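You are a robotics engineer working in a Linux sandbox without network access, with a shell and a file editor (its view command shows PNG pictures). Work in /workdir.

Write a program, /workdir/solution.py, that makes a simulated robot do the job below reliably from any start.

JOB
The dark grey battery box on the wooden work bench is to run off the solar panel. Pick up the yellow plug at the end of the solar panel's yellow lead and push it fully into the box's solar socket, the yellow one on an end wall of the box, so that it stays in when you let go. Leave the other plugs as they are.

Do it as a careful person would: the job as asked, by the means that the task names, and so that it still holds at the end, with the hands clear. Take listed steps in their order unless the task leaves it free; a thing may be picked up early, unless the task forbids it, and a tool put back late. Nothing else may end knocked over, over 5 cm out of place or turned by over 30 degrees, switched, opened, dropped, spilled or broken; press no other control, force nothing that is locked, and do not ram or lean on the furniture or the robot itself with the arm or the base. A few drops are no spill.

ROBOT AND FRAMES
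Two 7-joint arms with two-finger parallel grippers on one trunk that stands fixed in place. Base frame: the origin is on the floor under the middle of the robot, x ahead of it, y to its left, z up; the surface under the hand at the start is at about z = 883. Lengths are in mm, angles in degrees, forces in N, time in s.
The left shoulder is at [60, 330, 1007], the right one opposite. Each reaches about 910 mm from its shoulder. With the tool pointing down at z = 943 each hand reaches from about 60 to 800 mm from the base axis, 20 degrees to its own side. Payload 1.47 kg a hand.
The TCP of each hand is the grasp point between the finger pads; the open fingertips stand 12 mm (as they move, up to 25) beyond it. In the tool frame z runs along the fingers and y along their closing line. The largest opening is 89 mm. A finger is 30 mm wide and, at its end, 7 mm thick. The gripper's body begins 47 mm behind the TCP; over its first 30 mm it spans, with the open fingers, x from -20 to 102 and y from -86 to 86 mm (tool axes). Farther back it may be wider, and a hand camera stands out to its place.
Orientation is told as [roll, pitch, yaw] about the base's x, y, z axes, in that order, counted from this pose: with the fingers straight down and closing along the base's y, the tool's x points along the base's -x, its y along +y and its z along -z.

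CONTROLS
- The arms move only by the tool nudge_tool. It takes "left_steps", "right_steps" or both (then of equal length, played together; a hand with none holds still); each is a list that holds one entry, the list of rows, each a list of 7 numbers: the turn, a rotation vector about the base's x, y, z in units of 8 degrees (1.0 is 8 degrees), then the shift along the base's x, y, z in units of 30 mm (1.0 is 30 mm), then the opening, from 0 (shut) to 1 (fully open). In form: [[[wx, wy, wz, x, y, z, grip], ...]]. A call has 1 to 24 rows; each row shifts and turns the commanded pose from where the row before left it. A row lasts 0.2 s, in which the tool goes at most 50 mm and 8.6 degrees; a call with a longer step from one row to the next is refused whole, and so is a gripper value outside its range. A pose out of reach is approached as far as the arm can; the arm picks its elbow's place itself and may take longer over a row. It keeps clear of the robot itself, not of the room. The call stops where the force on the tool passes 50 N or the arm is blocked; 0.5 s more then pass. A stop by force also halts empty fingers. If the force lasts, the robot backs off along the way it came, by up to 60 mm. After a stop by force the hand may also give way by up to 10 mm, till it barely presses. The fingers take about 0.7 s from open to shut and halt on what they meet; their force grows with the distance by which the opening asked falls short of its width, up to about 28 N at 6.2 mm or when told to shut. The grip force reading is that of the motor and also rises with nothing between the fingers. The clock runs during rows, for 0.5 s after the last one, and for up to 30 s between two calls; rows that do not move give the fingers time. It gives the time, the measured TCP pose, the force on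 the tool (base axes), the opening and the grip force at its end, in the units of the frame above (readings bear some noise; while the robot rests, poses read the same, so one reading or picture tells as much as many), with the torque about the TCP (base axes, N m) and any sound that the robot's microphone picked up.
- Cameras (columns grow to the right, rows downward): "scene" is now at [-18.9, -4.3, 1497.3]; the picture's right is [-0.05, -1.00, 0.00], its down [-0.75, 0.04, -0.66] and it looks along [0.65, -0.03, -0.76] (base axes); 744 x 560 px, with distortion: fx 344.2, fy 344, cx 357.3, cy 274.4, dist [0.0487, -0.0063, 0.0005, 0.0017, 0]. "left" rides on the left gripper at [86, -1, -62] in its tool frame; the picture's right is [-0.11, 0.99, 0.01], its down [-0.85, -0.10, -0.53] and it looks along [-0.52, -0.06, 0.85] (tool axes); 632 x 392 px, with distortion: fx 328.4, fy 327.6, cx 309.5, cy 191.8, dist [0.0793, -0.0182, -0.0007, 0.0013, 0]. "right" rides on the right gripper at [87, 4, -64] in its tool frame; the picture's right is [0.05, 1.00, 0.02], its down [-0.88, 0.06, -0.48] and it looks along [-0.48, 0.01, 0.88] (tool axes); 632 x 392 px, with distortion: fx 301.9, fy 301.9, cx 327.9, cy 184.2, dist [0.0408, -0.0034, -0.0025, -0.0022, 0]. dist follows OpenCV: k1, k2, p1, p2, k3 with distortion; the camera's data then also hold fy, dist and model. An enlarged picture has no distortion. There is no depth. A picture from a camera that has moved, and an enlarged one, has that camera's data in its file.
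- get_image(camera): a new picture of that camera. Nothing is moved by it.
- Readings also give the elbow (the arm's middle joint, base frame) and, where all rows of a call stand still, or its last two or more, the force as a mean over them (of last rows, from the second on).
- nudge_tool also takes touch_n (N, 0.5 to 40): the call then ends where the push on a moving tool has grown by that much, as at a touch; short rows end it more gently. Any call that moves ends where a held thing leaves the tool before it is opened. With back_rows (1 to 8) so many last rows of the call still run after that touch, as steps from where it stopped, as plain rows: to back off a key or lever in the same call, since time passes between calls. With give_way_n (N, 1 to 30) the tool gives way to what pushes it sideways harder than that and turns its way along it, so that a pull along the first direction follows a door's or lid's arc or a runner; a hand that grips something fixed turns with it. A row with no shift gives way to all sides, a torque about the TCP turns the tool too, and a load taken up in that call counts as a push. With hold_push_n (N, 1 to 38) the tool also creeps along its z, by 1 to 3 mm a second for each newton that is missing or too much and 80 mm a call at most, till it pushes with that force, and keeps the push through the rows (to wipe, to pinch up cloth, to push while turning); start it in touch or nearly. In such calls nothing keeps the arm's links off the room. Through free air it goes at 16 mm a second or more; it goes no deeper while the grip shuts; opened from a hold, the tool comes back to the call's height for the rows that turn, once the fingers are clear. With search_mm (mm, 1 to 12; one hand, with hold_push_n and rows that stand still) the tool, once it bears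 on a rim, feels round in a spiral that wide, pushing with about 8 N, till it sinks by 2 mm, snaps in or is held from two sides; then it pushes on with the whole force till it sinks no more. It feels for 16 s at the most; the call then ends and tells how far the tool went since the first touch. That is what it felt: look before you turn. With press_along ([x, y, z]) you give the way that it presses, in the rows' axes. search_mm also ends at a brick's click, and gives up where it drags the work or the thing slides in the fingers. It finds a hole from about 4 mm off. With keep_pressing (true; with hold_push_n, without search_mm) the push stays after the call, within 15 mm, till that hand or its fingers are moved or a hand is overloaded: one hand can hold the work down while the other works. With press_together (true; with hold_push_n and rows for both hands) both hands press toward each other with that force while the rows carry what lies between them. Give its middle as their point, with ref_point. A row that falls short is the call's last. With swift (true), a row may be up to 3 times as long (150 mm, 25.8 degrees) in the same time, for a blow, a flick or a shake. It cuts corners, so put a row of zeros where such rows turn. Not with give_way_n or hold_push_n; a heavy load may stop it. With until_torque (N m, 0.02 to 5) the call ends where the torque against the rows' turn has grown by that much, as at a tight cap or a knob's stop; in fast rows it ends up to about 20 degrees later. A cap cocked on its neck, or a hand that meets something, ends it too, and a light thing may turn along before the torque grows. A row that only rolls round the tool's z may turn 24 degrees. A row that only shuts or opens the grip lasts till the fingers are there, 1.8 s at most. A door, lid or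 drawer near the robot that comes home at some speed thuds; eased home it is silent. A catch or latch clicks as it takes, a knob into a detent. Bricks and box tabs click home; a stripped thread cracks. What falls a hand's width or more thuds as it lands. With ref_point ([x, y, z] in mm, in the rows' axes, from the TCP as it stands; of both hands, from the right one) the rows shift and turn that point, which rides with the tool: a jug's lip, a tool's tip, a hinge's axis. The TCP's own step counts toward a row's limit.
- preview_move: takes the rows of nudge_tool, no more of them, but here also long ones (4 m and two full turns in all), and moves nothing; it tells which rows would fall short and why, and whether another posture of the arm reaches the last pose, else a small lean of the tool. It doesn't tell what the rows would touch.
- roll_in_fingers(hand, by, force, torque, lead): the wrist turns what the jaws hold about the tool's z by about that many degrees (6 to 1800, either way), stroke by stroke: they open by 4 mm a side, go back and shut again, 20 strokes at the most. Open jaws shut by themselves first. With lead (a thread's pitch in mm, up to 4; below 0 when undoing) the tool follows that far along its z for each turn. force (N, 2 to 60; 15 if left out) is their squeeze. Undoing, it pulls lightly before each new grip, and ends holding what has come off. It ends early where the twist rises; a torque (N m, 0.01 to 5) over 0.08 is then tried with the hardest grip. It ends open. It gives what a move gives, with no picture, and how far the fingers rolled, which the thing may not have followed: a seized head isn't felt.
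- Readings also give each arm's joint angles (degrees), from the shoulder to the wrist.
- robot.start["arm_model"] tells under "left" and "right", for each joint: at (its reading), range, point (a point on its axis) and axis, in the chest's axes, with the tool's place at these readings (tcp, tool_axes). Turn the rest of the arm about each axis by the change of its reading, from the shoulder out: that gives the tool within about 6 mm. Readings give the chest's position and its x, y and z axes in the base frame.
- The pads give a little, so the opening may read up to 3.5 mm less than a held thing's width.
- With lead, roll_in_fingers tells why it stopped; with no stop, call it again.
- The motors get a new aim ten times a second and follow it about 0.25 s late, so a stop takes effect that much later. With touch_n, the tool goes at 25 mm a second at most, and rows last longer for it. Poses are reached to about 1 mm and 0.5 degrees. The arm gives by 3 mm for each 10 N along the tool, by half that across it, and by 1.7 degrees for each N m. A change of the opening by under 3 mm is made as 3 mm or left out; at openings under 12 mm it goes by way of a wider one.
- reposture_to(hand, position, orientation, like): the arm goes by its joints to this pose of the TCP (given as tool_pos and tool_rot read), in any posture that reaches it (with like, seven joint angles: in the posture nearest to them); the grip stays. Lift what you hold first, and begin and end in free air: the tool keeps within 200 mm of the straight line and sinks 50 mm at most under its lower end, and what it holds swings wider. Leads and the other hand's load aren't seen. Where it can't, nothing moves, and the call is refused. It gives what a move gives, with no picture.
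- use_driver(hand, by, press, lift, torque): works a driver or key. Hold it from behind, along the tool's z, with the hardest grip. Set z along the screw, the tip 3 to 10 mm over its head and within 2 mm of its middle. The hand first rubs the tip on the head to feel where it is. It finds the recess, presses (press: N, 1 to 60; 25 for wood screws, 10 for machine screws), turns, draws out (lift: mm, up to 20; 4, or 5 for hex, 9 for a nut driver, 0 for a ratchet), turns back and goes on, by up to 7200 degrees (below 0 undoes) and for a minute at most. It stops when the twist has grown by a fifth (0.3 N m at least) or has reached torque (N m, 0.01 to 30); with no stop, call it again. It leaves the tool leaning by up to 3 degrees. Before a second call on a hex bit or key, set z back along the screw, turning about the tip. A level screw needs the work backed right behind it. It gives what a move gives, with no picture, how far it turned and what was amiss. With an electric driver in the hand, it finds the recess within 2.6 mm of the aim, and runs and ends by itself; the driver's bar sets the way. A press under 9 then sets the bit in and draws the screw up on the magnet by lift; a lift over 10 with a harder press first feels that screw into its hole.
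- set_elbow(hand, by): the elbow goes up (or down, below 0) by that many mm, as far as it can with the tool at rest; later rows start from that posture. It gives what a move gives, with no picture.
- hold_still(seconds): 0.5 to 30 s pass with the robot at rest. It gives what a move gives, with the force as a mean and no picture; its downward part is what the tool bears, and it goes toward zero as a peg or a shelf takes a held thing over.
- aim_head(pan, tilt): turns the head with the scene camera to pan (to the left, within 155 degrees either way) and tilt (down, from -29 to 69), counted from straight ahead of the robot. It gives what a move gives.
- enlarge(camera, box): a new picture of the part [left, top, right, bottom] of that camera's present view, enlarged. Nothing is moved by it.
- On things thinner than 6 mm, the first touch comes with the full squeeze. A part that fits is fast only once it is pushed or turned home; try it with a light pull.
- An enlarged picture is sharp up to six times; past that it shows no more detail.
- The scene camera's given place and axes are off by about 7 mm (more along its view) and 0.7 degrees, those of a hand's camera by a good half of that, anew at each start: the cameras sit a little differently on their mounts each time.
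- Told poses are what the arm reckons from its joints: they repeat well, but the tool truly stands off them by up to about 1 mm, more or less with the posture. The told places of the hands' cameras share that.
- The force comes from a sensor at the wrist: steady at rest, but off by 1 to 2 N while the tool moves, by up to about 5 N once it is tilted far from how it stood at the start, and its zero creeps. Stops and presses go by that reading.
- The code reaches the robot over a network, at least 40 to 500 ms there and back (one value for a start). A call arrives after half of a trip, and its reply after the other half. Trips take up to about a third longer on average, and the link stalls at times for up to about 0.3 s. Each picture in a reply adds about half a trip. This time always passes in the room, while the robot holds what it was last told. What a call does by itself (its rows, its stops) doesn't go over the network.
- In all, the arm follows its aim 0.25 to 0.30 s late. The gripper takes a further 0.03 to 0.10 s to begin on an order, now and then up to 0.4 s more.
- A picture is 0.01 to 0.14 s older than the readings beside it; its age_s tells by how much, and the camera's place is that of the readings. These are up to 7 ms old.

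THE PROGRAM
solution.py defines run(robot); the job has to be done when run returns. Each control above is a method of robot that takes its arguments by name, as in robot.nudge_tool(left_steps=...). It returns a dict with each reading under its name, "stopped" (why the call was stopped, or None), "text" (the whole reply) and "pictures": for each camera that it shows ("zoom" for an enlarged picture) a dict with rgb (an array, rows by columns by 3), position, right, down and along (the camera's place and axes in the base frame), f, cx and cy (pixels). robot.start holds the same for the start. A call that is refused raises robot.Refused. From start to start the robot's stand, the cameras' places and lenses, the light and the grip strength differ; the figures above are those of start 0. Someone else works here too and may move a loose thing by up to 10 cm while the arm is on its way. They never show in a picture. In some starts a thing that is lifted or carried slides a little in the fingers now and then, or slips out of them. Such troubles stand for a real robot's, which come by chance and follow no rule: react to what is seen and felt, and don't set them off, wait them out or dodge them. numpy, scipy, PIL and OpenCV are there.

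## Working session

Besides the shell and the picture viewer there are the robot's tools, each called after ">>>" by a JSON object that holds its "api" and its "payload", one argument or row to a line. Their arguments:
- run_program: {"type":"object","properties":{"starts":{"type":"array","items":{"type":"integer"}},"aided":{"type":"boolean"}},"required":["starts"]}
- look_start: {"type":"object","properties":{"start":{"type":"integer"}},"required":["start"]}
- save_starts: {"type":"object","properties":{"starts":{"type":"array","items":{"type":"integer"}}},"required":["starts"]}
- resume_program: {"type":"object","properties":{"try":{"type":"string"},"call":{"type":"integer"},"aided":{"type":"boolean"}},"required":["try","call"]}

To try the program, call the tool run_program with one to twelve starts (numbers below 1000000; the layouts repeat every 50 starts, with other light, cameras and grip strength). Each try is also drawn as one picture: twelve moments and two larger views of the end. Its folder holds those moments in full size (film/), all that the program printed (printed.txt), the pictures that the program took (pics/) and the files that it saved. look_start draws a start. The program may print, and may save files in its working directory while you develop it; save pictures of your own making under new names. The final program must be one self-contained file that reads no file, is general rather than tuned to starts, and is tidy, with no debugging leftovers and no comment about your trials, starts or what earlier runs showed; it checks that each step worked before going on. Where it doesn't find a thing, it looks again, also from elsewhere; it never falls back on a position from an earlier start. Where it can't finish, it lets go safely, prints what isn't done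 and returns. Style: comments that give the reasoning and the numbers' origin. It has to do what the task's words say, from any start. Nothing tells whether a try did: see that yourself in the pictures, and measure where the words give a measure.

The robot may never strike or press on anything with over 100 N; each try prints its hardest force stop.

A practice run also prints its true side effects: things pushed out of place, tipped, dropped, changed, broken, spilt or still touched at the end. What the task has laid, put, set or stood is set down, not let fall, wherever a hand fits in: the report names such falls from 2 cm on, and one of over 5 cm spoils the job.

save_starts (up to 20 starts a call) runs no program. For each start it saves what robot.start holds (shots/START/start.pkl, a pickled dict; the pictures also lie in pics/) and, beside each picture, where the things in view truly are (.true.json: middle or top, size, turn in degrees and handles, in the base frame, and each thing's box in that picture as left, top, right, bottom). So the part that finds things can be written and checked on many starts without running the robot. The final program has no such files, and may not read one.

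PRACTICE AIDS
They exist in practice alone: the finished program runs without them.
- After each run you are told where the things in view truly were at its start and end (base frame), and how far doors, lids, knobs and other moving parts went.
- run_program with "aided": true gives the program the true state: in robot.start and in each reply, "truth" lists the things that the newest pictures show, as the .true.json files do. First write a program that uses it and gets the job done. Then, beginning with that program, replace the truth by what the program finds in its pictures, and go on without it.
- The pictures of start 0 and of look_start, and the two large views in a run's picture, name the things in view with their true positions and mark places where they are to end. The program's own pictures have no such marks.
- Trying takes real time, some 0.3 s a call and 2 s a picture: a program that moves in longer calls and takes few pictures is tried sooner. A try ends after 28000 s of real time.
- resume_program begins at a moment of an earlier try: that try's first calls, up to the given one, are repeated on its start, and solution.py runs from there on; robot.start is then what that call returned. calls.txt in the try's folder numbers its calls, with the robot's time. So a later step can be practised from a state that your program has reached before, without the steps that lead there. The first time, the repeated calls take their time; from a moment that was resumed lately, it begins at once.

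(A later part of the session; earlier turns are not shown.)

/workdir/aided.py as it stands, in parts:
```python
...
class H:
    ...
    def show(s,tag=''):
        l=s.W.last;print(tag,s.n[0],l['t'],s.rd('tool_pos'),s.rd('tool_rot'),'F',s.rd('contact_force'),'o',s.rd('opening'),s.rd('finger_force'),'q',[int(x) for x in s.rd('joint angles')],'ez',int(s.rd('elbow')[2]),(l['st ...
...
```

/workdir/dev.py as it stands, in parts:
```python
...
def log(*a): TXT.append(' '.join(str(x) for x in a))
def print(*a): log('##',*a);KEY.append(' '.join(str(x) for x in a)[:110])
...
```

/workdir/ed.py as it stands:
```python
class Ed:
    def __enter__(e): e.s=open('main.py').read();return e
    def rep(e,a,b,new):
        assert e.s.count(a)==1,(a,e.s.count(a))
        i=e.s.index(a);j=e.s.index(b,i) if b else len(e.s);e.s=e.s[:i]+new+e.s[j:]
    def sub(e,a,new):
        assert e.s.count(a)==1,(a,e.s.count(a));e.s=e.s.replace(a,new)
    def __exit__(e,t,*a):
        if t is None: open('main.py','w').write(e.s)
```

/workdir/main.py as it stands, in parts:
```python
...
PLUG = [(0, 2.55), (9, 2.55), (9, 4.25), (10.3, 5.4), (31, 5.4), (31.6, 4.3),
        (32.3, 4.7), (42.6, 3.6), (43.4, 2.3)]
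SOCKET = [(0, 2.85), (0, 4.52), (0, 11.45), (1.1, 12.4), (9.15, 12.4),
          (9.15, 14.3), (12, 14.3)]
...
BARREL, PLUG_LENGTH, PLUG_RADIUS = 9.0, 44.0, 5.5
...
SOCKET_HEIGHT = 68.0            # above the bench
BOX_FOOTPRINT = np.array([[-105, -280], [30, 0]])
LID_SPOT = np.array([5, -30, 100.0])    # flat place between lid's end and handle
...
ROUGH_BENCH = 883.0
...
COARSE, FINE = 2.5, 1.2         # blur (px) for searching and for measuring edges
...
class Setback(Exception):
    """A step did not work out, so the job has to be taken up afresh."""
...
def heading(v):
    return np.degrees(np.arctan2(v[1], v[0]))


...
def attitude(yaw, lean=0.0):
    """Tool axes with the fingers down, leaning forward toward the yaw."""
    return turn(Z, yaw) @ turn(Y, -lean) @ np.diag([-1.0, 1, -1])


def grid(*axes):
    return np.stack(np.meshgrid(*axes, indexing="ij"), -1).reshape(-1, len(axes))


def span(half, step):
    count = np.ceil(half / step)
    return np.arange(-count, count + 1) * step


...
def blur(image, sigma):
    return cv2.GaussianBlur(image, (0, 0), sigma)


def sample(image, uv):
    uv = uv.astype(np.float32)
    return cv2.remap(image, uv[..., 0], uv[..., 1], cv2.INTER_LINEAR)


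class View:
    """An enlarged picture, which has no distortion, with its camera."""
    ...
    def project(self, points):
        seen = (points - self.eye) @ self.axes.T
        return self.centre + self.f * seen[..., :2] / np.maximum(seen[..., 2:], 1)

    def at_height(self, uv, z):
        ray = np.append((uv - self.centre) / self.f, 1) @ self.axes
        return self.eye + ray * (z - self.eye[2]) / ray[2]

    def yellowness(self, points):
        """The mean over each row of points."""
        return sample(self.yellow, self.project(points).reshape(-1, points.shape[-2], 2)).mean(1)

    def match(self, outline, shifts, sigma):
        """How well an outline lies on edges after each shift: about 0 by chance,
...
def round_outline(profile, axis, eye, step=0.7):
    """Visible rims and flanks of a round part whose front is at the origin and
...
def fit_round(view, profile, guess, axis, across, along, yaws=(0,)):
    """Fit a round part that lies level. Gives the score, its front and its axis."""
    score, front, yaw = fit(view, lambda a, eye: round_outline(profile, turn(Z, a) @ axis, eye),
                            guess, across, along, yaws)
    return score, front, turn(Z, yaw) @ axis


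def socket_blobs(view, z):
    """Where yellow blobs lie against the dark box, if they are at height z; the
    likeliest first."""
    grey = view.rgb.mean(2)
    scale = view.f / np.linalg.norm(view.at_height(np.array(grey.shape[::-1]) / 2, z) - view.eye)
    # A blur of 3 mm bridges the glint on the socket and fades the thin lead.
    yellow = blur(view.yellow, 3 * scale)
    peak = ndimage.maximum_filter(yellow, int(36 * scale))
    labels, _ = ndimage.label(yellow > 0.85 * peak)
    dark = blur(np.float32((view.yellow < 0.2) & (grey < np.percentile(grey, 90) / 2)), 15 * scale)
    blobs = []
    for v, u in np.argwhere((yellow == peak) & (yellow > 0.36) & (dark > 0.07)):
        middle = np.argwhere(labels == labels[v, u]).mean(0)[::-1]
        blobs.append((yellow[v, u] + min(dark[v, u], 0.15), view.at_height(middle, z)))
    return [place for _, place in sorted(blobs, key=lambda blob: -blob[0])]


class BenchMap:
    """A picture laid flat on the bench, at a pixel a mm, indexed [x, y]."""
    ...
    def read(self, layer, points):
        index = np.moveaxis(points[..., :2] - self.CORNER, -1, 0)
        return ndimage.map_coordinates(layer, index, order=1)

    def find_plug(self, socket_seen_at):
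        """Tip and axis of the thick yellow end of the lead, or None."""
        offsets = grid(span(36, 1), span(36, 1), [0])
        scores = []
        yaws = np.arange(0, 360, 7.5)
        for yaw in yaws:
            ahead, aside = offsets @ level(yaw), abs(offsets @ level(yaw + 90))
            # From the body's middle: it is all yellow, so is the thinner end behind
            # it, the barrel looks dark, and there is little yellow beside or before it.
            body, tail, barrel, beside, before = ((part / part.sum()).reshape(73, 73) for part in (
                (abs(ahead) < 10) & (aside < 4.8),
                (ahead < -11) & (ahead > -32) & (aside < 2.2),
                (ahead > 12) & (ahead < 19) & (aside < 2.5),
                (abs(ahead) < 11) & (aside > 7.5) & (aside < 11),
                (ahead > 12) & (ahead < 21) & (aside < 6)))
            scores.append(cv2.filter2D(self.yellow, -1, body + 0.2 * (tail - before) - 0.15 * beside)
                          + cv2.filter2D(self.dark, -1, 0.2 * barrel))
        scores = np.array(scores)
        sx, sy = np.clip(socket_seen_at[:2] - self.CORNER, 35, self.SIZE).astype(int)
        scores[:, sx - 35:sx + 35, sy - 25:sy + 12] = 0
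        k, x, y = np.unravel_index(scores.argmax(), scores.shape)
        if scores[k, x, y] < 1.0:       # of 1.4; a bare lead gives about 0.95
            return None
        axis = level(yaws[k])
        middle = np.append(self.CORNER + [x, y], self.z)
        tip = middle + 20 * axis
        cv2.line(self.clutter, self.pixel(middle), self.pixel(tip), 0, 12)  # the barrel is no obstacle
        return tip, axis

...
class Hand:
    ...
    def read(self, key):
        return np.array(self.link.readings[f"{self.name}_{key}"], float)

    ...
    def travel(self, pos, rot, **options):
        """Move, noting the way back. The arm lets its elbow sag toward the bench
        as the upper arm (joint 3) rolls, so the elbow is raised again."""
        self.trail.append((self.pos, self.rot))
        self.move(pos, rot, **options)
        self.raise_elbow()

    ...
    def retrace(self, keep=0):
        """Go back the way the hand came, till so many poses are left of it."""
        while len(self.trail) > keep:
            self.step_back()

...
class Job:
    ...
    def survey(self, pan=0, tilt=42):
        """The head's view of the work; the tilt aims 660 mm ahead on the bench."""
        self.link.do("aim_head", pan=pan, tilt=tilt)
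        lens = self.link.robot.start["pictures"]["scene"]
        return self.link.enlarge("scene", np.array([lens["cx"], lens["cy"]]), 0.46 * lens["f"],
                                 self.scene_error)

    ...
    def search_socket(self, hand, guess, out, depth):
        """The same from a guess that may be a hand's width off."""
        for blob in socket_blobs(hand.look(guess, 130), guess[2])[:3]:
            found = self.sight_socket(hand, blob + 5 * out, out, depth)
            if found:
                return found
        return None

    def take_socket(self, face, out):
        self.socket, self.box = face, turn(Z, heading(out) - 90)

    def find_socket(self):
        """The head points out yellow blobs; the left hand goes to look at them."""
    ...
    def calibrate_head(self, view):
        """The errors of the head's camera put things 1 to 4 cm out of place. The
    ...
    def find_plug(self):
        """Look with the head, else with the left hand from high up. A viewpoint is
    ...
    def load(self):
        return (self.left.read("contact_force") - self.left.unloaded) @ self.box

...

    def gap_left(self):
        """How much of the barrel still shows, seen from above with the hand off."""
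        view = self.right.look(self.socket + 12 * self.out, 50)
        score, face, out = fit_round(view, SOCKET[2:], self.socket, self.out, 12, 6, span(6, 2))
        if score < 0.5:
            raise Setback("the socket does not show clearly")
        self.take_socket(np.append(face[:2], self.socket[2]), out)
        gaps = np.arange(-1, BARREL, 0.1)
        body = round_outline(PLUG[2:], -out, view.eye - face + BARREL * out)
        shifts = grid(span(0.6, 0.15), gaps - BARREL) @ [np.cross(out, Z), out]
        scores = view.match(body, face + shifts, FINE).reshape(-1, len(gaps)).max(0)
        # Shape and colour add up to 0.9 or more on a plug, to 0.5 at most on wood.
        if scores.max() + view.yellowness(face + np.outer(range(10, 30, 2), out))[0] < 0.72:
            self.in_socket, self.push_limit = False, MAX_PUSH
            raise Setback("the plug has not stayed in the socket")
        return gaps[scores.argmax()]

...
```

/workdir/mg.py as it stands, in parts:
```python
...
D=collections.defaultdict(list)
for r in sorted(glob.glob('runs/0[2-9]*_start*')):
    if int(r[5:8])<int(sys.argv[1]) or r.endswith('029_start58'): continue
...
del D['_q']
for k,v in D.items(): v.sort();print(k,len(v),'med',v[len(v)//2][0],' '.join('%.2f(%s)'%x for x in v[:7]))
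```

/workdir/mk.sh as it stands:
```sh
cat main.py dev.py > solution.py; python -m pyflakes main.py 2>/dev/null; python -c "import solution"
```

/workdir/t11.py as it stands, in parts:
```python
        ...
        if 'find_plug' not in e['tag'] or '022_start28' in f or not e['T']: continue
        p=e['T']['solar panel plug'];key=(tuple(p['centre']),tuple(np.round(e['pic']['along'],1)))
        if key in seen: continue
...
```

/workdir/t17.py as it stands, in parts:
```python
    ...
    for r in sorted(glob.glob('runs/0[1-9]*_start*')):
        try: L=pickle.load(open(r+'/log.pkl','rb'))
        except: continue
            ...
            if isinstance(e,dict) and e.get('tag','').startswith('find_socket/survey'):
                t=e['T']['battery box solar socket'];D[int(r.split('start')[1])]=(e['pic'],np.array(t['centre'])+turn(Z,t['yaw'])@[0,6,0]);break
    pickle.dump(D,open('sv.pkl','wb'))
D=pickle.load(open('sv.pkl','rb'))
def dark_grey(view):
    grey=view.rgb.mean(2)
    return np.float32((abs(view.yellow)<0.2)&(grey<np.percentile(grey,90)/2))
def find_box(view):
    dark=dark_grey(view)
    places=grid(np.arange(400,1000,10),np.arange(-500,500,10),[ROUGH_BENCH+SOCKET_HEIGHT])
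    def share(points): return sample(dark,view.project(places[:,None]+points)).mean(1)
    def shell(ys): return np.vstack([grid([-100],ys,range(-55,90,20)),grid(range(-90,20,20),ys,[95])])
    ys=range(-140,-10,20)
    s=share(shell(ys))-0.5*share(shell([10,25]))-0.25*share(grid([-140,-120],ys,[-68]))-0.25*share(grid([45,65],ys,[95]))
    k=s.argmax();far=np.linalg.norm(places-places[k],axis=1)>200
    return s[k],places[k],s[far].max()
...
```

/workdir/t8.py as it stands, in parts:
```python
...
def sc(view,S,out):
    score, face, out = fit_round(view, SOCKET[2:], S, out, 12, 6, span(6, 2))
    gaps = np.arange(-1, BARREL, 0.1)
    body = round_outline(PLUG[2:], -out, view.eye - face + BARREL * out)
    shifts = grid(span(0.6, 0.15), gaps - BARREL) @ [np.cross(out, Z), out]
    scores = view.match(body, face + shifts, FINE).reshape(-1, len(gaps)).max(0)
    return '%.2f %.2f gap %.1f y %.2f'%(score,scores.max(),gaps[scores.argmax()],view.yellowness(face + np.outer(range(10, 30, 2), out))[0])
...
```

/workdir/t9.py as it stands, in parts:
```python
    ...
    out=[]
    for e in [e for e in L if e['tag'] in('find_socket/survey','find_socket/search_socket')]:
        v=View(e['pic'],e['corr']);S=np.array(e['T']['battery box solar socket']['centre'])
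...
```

View /workdir/pics/a.png

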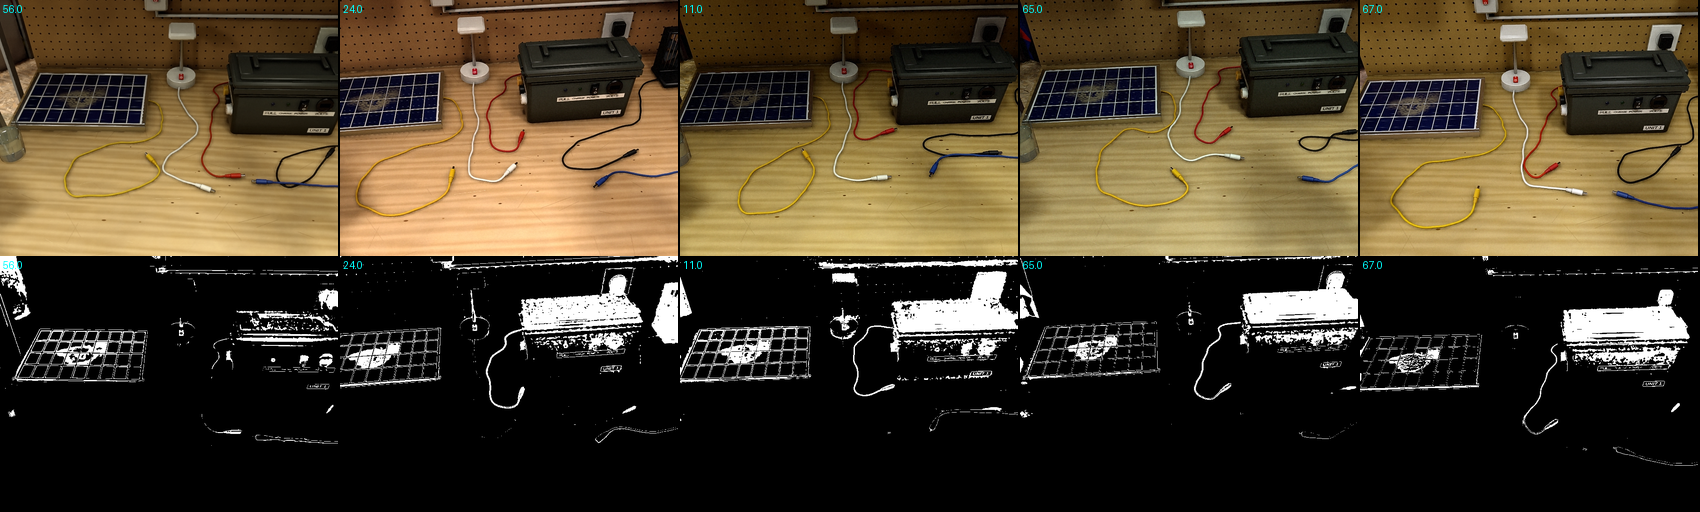

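```bash
cd /workdir && python - <<'EOF'
s=open('t17.py').read()
a=s.index('    grey=view.rgb.mean(2)');b=s.index('def find_box')
s=s[:a]+'''    red=blur(view.rgb[...,0],1)
    return np.float32((red<0.35*np.percentile(red,80))&(view.yellow>-0.15))
'''+s[b:]
open('t17.py','w').write(s)
EOF
python t17.py; python - <<'EOF'
from t17 import *
np.set_printoptions(suppress=True,precision=2,linewidth=150)
R=[]
for n,(p,S) in D.items():
    v=View(p,np.zeros(3));red=blur(v.rgb[...,0],1);red/=np.percentile(red,80);ys=range(-120,-40,5)
    o=[]
    for P in (grid([-100],ys,range(-30,70,5)),grid(range(-70,0,5),ys,[95]),grid(range(70,100,5),ys,[95])):
        uv=v.project(S+P)[None];o+=[np.median(sample(red,uv)),np.median(sample(v.yellow,uv))]
    R.append(o)
print(np.percentile(R,[0,5,50,95,100],axis=0))
EOF
```

```text
60
[[  0.52   0.46 190.31 103.01  11.  ]
 [  0.54   0.45 162.69 100.01 101.  ]
 [  0.54   0.53 162.21  77.    71.  ]
 [  0.54   0.43  -0.63  23.03   3.  ]
 [  0.55   0.5  165.58 576.01  16.  ]
 [  0.58   0.29  -9.31  13.01  63.  ]
 [  0.64   0.3   17.42  24.01 104.  ]
 [  0.65   0.41  39.31 -10.99  17.  ]]
[ 0.87  0.34 14.22 20.58 42.53]
[ 0.13  0.1  43.94 75.47 31.29]
[  0.52   0.19 -30.63 -13.98   0.  ]
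[  0.98   0.57 190.31 576.01 110.  ]
[[ 0.12 -0.04  0.06 -0.21  0.23  0.24]
 [ 0.15  0.03  0.11 -0.16  0.28  0.26]
 [ 0.2   0.15  0.19  0.01  0.58  0.32]
 [ 0.24  0.26  0.26  0.14  0.7   0.42]
 [ 0.26  0.31  0.28  0.21  0.72  0.45]]
```

View /workdir/pics/a.png

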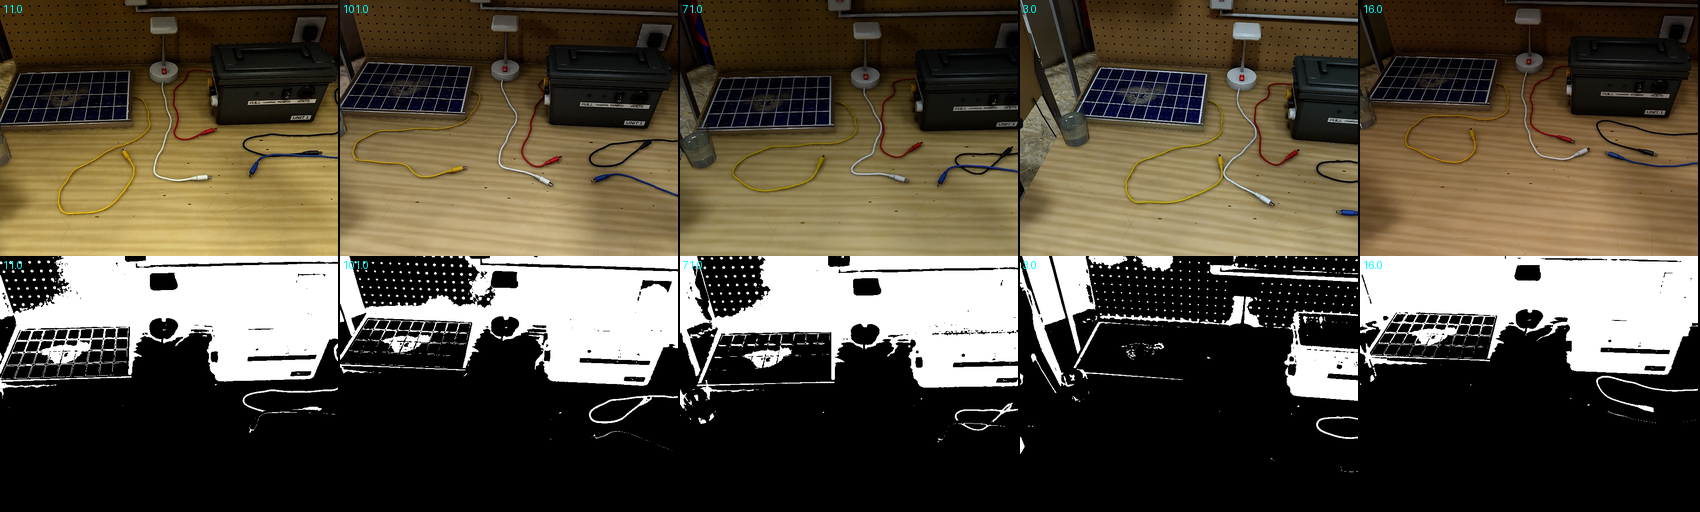

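```bash
cd /workdir && python - <<'EOF'
from t17 import *
np.set_printoptions(suppress=True,precision=2,linewidth=170)
R=[]
for n,(p,S) in D.items():
    v=View(p,np.zeros(3));lg=np.log(blur(v.rgb,2)+2);lg-=np.median(lg[300:].reshape(-1,3),0);ys=range(-120,-40,5)
    o=[]
    for P in (grid([-100],ys,range(-50,70,5)),grid(range(-70,0,5),ys,[95]),grid(range(70,100,5),range(-100,300,9),[95]),grid(range(-60,60,5),range(280,400,5),[-50]),grid(range(-100,60,5),range(30,70,5),[-68])):
        uv=v.project(S+P)[None];r,g,b=sample(lg,uv)[0].T;o+=[np.median(g),np.median(r-g),np.median(b-g)]
    R.append(o)
print('front lid peg panel wood: g, r-g, b-g');print(np.percentile(R,[0,5,50,95,100],axis=0))
EOF
```

```text
front lid peg panel wood: g, r-g, b-g
[[-1.87 -0.21 -0.04 -2.34 -0.36  0.18 -1.74  0.09 -1.08 -2.04 -0.27  0.52 -0.77  0.02 -0.19]
 [-1.69 -0.19  0.03 -1.88 -0.34  0.2  -1.44  0.1  -0.69 -1.61 -0.24  0.55 -0.49  0.02 -0.17]
 [-1.44 -0.13  0.17 -1.3  -0.26  0.31 -0.7   0.14 -0.24 -1.12 -0.2   0.68 -0.24  0.04 -0.07]
 [-1.26 -0.06  0.24 -1.02 -0.19  0.38 -0.48  0.28 -0.16 -0.86 -0.14  0.85 -0.12  0.07 -0.04]
 [-1.21 -0.03  0.26 -0.97 -0.17  0.39 -0.45  0.42 -0.14 -0.68 -0.11  1.03 -0.08  0.11 -0.03]]
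```

```bash
cd /workdir && python - <<'EOF'
s=open('t17.py').read()
a=s.index('    red=blur');b=s.index('def find_box')
s=s[:a]+'''    colour=np.log(blur(view.rgb,2)+2)
    r,g,b=cv2.split(colour-np.median(colour[len(colour)//2:],(0,1)))
    return np.float32((g<-0.7)&(r-g<0.03)&(b-g<0.46))
'''+s[b:]
open('t17.py','w').write(s)
EOF
python t17.py
```

```text
60
[[  0.79   0.54  -0.63  10.03  69.  ]
 [  0.83   0.2   -0.63  13.03 103.  ]
 [  0.83   0.33  50.31   3.01  11.  ]
 [  0.84   0.21  16.    -9.    18.  ]
 [  0.84   0.22   4.69   2.01  10.  ]
 [  0.86   0.23  -1.79   5.    26.  ]
 [  0.87   0.25  21.63   0.03  64.  ]
 [  0.87   0.17  19.9   -4.    56.  ]]
[ 0.9   0.27 12.22  1.08 42.53]
[ 0.03  0.07 16.39  7.95 31.29]
[  0.79   0.17 -19.31 -15.99   0.  ]
[  0.96   0.54  54.42  20.01 110.  ]
```

View /workdir/pics/a.png

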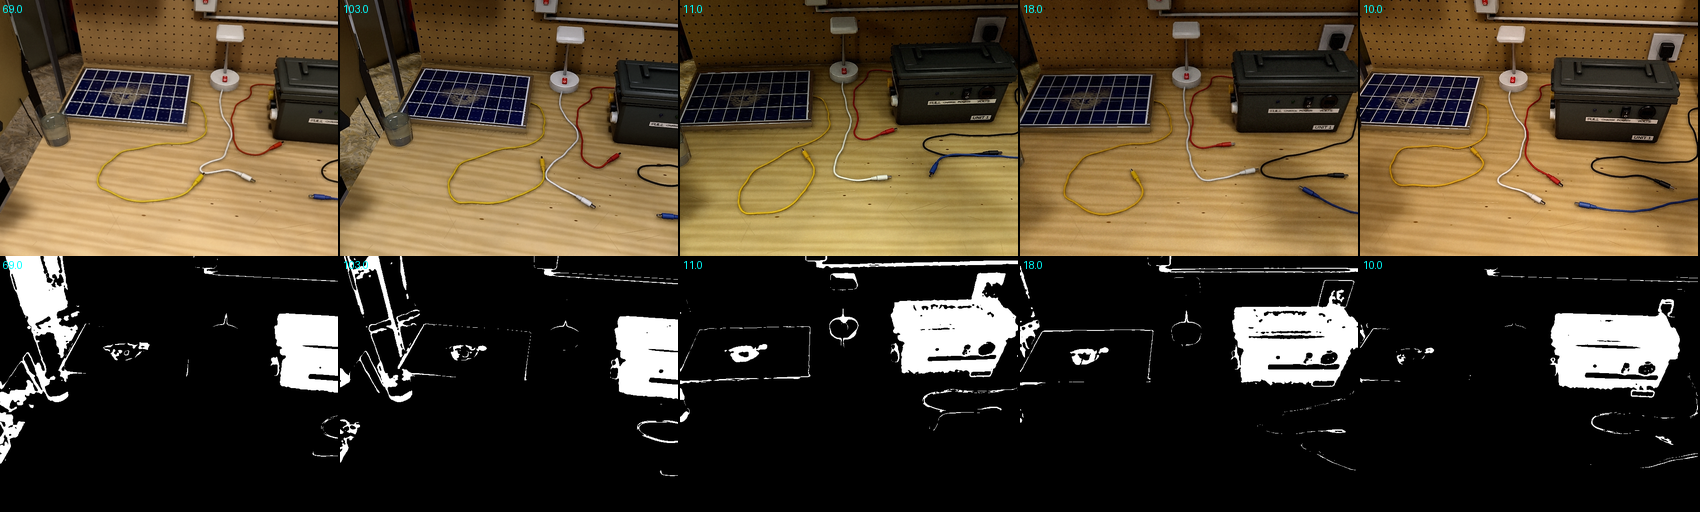

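```bash
cd /workdir && cat > e2.py <<'EOF'
from ed import Ed
with Ed() as e:
    e.sub('''def socket_blobs(view, z):''','''def find_box(view):
    """Lay the box's near half on the dark grey in the head's picture. Gives a score,
    0.8 or more for the box, and where its socket then is, to within about 5 cm."""
    # Against the wood that fills the picture's lower half, so in any light, the box
    # is dark, less red than wood in shade and less blue than the panel.
    colour = np.log(blur(view.rgb, 2) + 2)
    r, g, b = cv2.split(colour - np.median(colour[len(colour) // 2:], (0, 1)))
    grey = np.float32((g < -0.7) & (r - g < 0.03) & (b - g < 0.46))
    places = grid(range(400, 1000, 10), range(-500, 500, 10), [ROUGH_BENCH + SOCKET_HEIGHT])
    (front, _), (back, _) = BOX_FOOTPRINT
    half, top = range(-140, -10, 20), LID_SPOT[2]

    def share(*points):
        return sample(grey, view.project(places[:, None] + np.vstack(points))).mean(1)

    def wall_and_lid(ys):
        return share(grid([front], ys, np.arange(10 - SOCKET_HEIGHT, top, 20)),
                     grid(range(front + 10, back - 10, 20), ys, [top]))

    around = wall_and_lid([10, 25]) + share(grid([front - 35, front - 15], half, [-SOCKET_HEIGHT]),
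                                            grid([back + 15, back + 35], half, [top]))
    scores = wall_and_lid(half) - around / 2
    return scores.max(), places[scores.argmax()]


def socket_blobs(view, z):''')
    e.rep('    def find_socket(self):','    def calibrate_head','''    def find_socket(self):
        """The head finds the box; the left hand goes to look at its end wall."""
        boxes = []
        for pan, tilt in ((0, 42), (-18, 38), (18, 38)):
            view = self.survey(pan, tilt)
            boxes.append((*find_box(view), view))
            if boxes[-1][0] > 0.7:
                break
        score, guess, view = max(boxes, key=lambda box: box[0])
        if score < 0.35:
            raise Setback("the battery box is not to be seen")
        # From over the open bench, aslant, so that face and flank both show.
        for stand in ([-120, 130, 110], [-100, 90, 130], [-160, 160, 100]):
            self.left.travel(guess + stand, attitude(0, 25))
            found = self.search_socket(self.left, guess, Y, 45)
            self.left.retrace()
            if found:
                self.take_socket(*found)
                self.calibrate_head(view)
                return
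        raise Setback("the yellow socket is not to be seen")

''')
EOF
python e2.py; cat > t18.py <<'EOF'
import pickle,glob
from main import *
np.set_printoptions(suppress=True,precision=2,linewidth=170)
D=pickle.load(open('sv.pkl','rb'));R=[];B=[]
for n,(p,S) in D.items():
    v=View(p,np.zeros(3));s,g=find_box(v);R.append((s,*(g-S)[:2]))
    b=[(b-S+5*Y)[:2].round() for b in socket_blobs(v,S[2]) if np.linalg.norm(b-S+5*Y)<60]
    if len(b)!=1: print(n,b)
    B+=b[:1]
print(np.percentile(R,[0,50,100],axis=0),np.percentile(B,[0,50,100],axis=0))
H={}
for r in sorted(glob.glob('runs/0[2-9]*_start*')):
    try: L=pickle.load(open(r+'/log.pkl','rb'))
    except: continue
    E=[e for e in L if e['tag'].replace('/do2','')=='find_socket/search_socket']
    if E: e=E[-1];H[int(r.split('start')[1])]=(e['pic'],e['corr'],np.array(e['T']['battery box solar socket']['centre']))
pickle.dump(H,open('hs.pkl','wb'));R=[]
for n,(p,c,S) in H.items():
    v=View(p,c);bl=socket_blobs(v,S[2]);d=[np.linalg.norm(b-S) for b in bl];k=int(np.argmin(d))
    grey=v.rgb.mean(2);scale=v.f/np.linalg.norm(S-v.eye);u=v.project(S)[None,None]
    dark=blur(np.float32((v.yellow<0.2)&(grey<np.percentile(grey,90)/2)),15*scale)
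    R.append((sample(dark,u)[0,0],sample(blur(v.yellow,3*scale),u)[0,0],k,d[k],n))
R=np.array(R);print(R[np.argsort(R[:,0])[:4]],R[np.argsort(R[:,1])[:4]],R[np.argsort(-R[:,2])[:3]],R[np.argsort(-R[:,3])[:3]],sep='\n')
EOF
python t18.py
```

```text
71 [array([-4., -9.]), array([ 6., 54.])]
[[  0.75 -27.52 -15.99]
 [  0.88   8.31   2.01]
 [  0.96  50.31  20.03]] [[-18.  -20. ]
 [  4.5  -1.5]
 [ 34.   20. ]]
[[ 0.09  0.59  0.    3.06 67.  ]
 [ 0.09  0.56  0.    2.75 68.  ]
 [ 0.1   0.59  0.    5.08 62.  ]
 [ 0.11  0.63  0.    3.48 17.  ]]
[[  0.32   0.47   0.     9.4   51.  ]
 [  0.22   0.48   0.     4.4  110.  ]
 [  0.26   0.48   0.     1.85  24.  ]
 [  0.25   0.49   0.     5.33  66.  ]]
[[ 0.14  0.68  0.    1.84 11.  ]
 [ 0.18  0.7   0.    2.96 12.  ]
 [ 0.26  0.61  0.    5.66 13.  ]]
[[ 0.25  0.59  0.   11.94 73.  ]
 [ 0.32  0.47  0.    9.4  51.  ]
 [ 0.18  0.55  0.    8.81 18.  ]]
```

```bash
cd /workdir && cat > e2.py <<'EOF'
from ed import Ed
with Ed() as e:
    e.sub("0.8 or more for the box,","about 0.9 for the box,")
    e.sub(" & (dark > 0.07)):","):")
    e.sub('''    """Where yellow blobs lie against the dark box, if they are at height z; the
    likeliest first."""''','''    """Where yellow blobs lie, if they are at height z. The yellowest come first,
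    and those that lie against the dark box."""''')
EOF
python e2.py; python t18.py; python - <<'EOF'
import pickle,main,inspect
from main import *
src=inspect.getsource(socket_blobs).replace('[place for _, place in sorted(blobs, key=lambda blob: -blob[0])]','sorted(blobs, key=lambda blob: -blob[0])');exec(src)
R=[]
for n,(p,c,S) in pickle.load(open('hs.pkl','rb')).items():
    bl=socket_blobs(View(p,c),S[2]);t=[s for s,b in bl if np.linalg.norm(b-S)<20];f=[s for s,b in bl if np.linalg.norm(b-S)>=20]+[0];R.append((round(float(t[0]-f[0]),2),n))
print(sorted(R)[:10])
EOF
```

```text
71 [array([-4., -9.]), array([ 6., 54.]), array([ 6., 54.])]
[[  0.75 -27.52 -15.99]
 [  0.88   8.31   2.01]
 [  0.96  50.31  20.03]] [[-18.  -20. ]
 [  4.5  -1.5]
 [ 34.   20. ]]
[[ 0.09  0.59  0.    3.06 67.  ]
 [ 0.09  0.56  0.    2.75 68.  ]
 [ 0.1   0.59  0.    5.08 62.  ]
 [ 0.11  0.63  0.    3.48 17.  ]]
[[  0.32   0.47   0.     9.4   51.  ]
 [  0.22   0.48   0.     4.4  110.  ]
 [  0.26   0.48   0.     1.85  24.  ]
 [  0.25   0.49   0.     5.33  66.  ]]
[[ 0.14  0.68  0.    1.84 11.  ]
 [ 0.18  0.7   0.    2.96 12.  ]
 [ 0.26  0.61  0.    5.66 13.  ]]
[[ 0.25  0.59  0.   11.94 73.  ]
 [ 0.32  0.47  0.    9.4  51.  ]
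 [ 0.18  0.55  0.    8.81 18.  ]]
[(0.12, 69), (0.15, 24), (0.15, 29), (0.15, 70), (0.16, 58), (0.17, 74), (0.2, 72), (0.21, 17), (0.21, 19), (0.21, 65)]
```

```bash
cd /workdir && cat > t19.py <<'EOF'
import pickle,glob,main,inspect,textwrap,collections
from main import *
src=textwrap.dedent(inspect.getsource(BenchMap.find_plug)).replace('if scores[k, x, y] < 1.0:','self.sc=scores\n    if False:');exec(src)
M=collections.defaultdict(list)
for r in sorted(glob.glob('runs/029*')+glob.glob('runs/03*')):
    try: L=pickle.load(open(r+'/log.pkl','rb'))
    except: continue
    for i,e in enumerate(L[:30]):
        tag=e['tag'].replace('/do2','');nm=r[6:].replace('_start','s')+':%d'%i
        if tag.endswith('find_plug/survey'):
            v=View(e['pic'],e['corr']);b=BenchMap(v,e['socket'][2]-68);tip,ax=find_plug(b,v.at_height(v.project(e['socket']),b.z))
            p=e['T']['solar panel plug'];M['plug score'].append((b.sc.max(),nm));M['-plug err'].append((-np.linalg.norm((tip-22*ax-p['centre'])[:2]),nm));M['-yaw err'].append((-abs((heading(ax)-p['yaw']-90+180)%360-180),nm))
            s=b.sc.max(0);x,y=(np.array(p['centre'][:2])-b.CORNER).astype(int);m=s.max();s[x-45:x+45,y-45:y+45]=0;M['lead over next'].append((m-s.max(),nm))
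        elif tag.endswith('hold_box/sight_socket'):
            v=View(e['pic'],e['corr']);sc,face,axis=fit_round(v,SOCKET,e['socket'],e['box'][:,1],7,5)
            M['socket yellow'].append((v.yellowness(face+grid(span(6,3),[-1,-4],span(6,3))@[np.cross(axis,Z),axis,Z])[0],nm))
        elif tag.endswith('gap_left'):
            view=View(e['pic'],e['corr']);sc,face,out=fit_round(view,SOCKET[2:],e['socket'],e['box'][:,1],12,6,span(6,2))
            gaps=np.arange(-1,BARREL,0.1);body=round_outline(PLUG[2:],-out,view.eye-face+BARREL*out);shifts=grid(span(0.6,0.15),gaps-BARREL)@[np.cross(out,Z),out]
            M['stayed'].append((view.match(body,face+shifts,FINE).max()+view.yellowness(face+np.outer(range(10,30,2),out))[0],nm))
for k,v in M.items(): v.sort();print(k,len(v),'med %.2f'%v[len(v)//2][0],' '.join('%.2f(%s)'%x for x in v[:5]))
EOF
python t19.py
```

```text
plug score 57 med 1.28 1.18(32s110:5) 1.18(31s102:11) 1.20(29s51:12) 1.20(33s66:5) 1.20(29s61:5)
-plug err 57 med -4.19 -13.21(32s103:9) -12.04(32s103:5) -12.04(32s103:7) -11.23(32s103:11) -10.08(29s59:5)
-yaw err 57 med -3.00 -7.00(29s59:5) -6.00(29s56:5) -6.00(31s101:7) -6.00(31s102:13) -5.50(29s57:5)
lead over next 57 med 0.34 0.22(31s1:5) 0.22(33s66:5) 0.25(32s110:5) 0.25(29s51:12) 0.26(31s102:11)
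socket yellow 44 med 0.51 0.37(29s61:8) 0.37(31s104:8) 0.40(33s70:10) 0.41(32s110:8) 0.44(33s62:8)
stayed 55 med 1.48 1.20(29s51:20) 1.23(29s59:11) 1.27(32s103:19) 1.29(33s74:12) 1.31(32s58:17)
```

```bash
cd /workdir && sh mk.sh && cp main.py main_034.py
```

```text
(no output)
```

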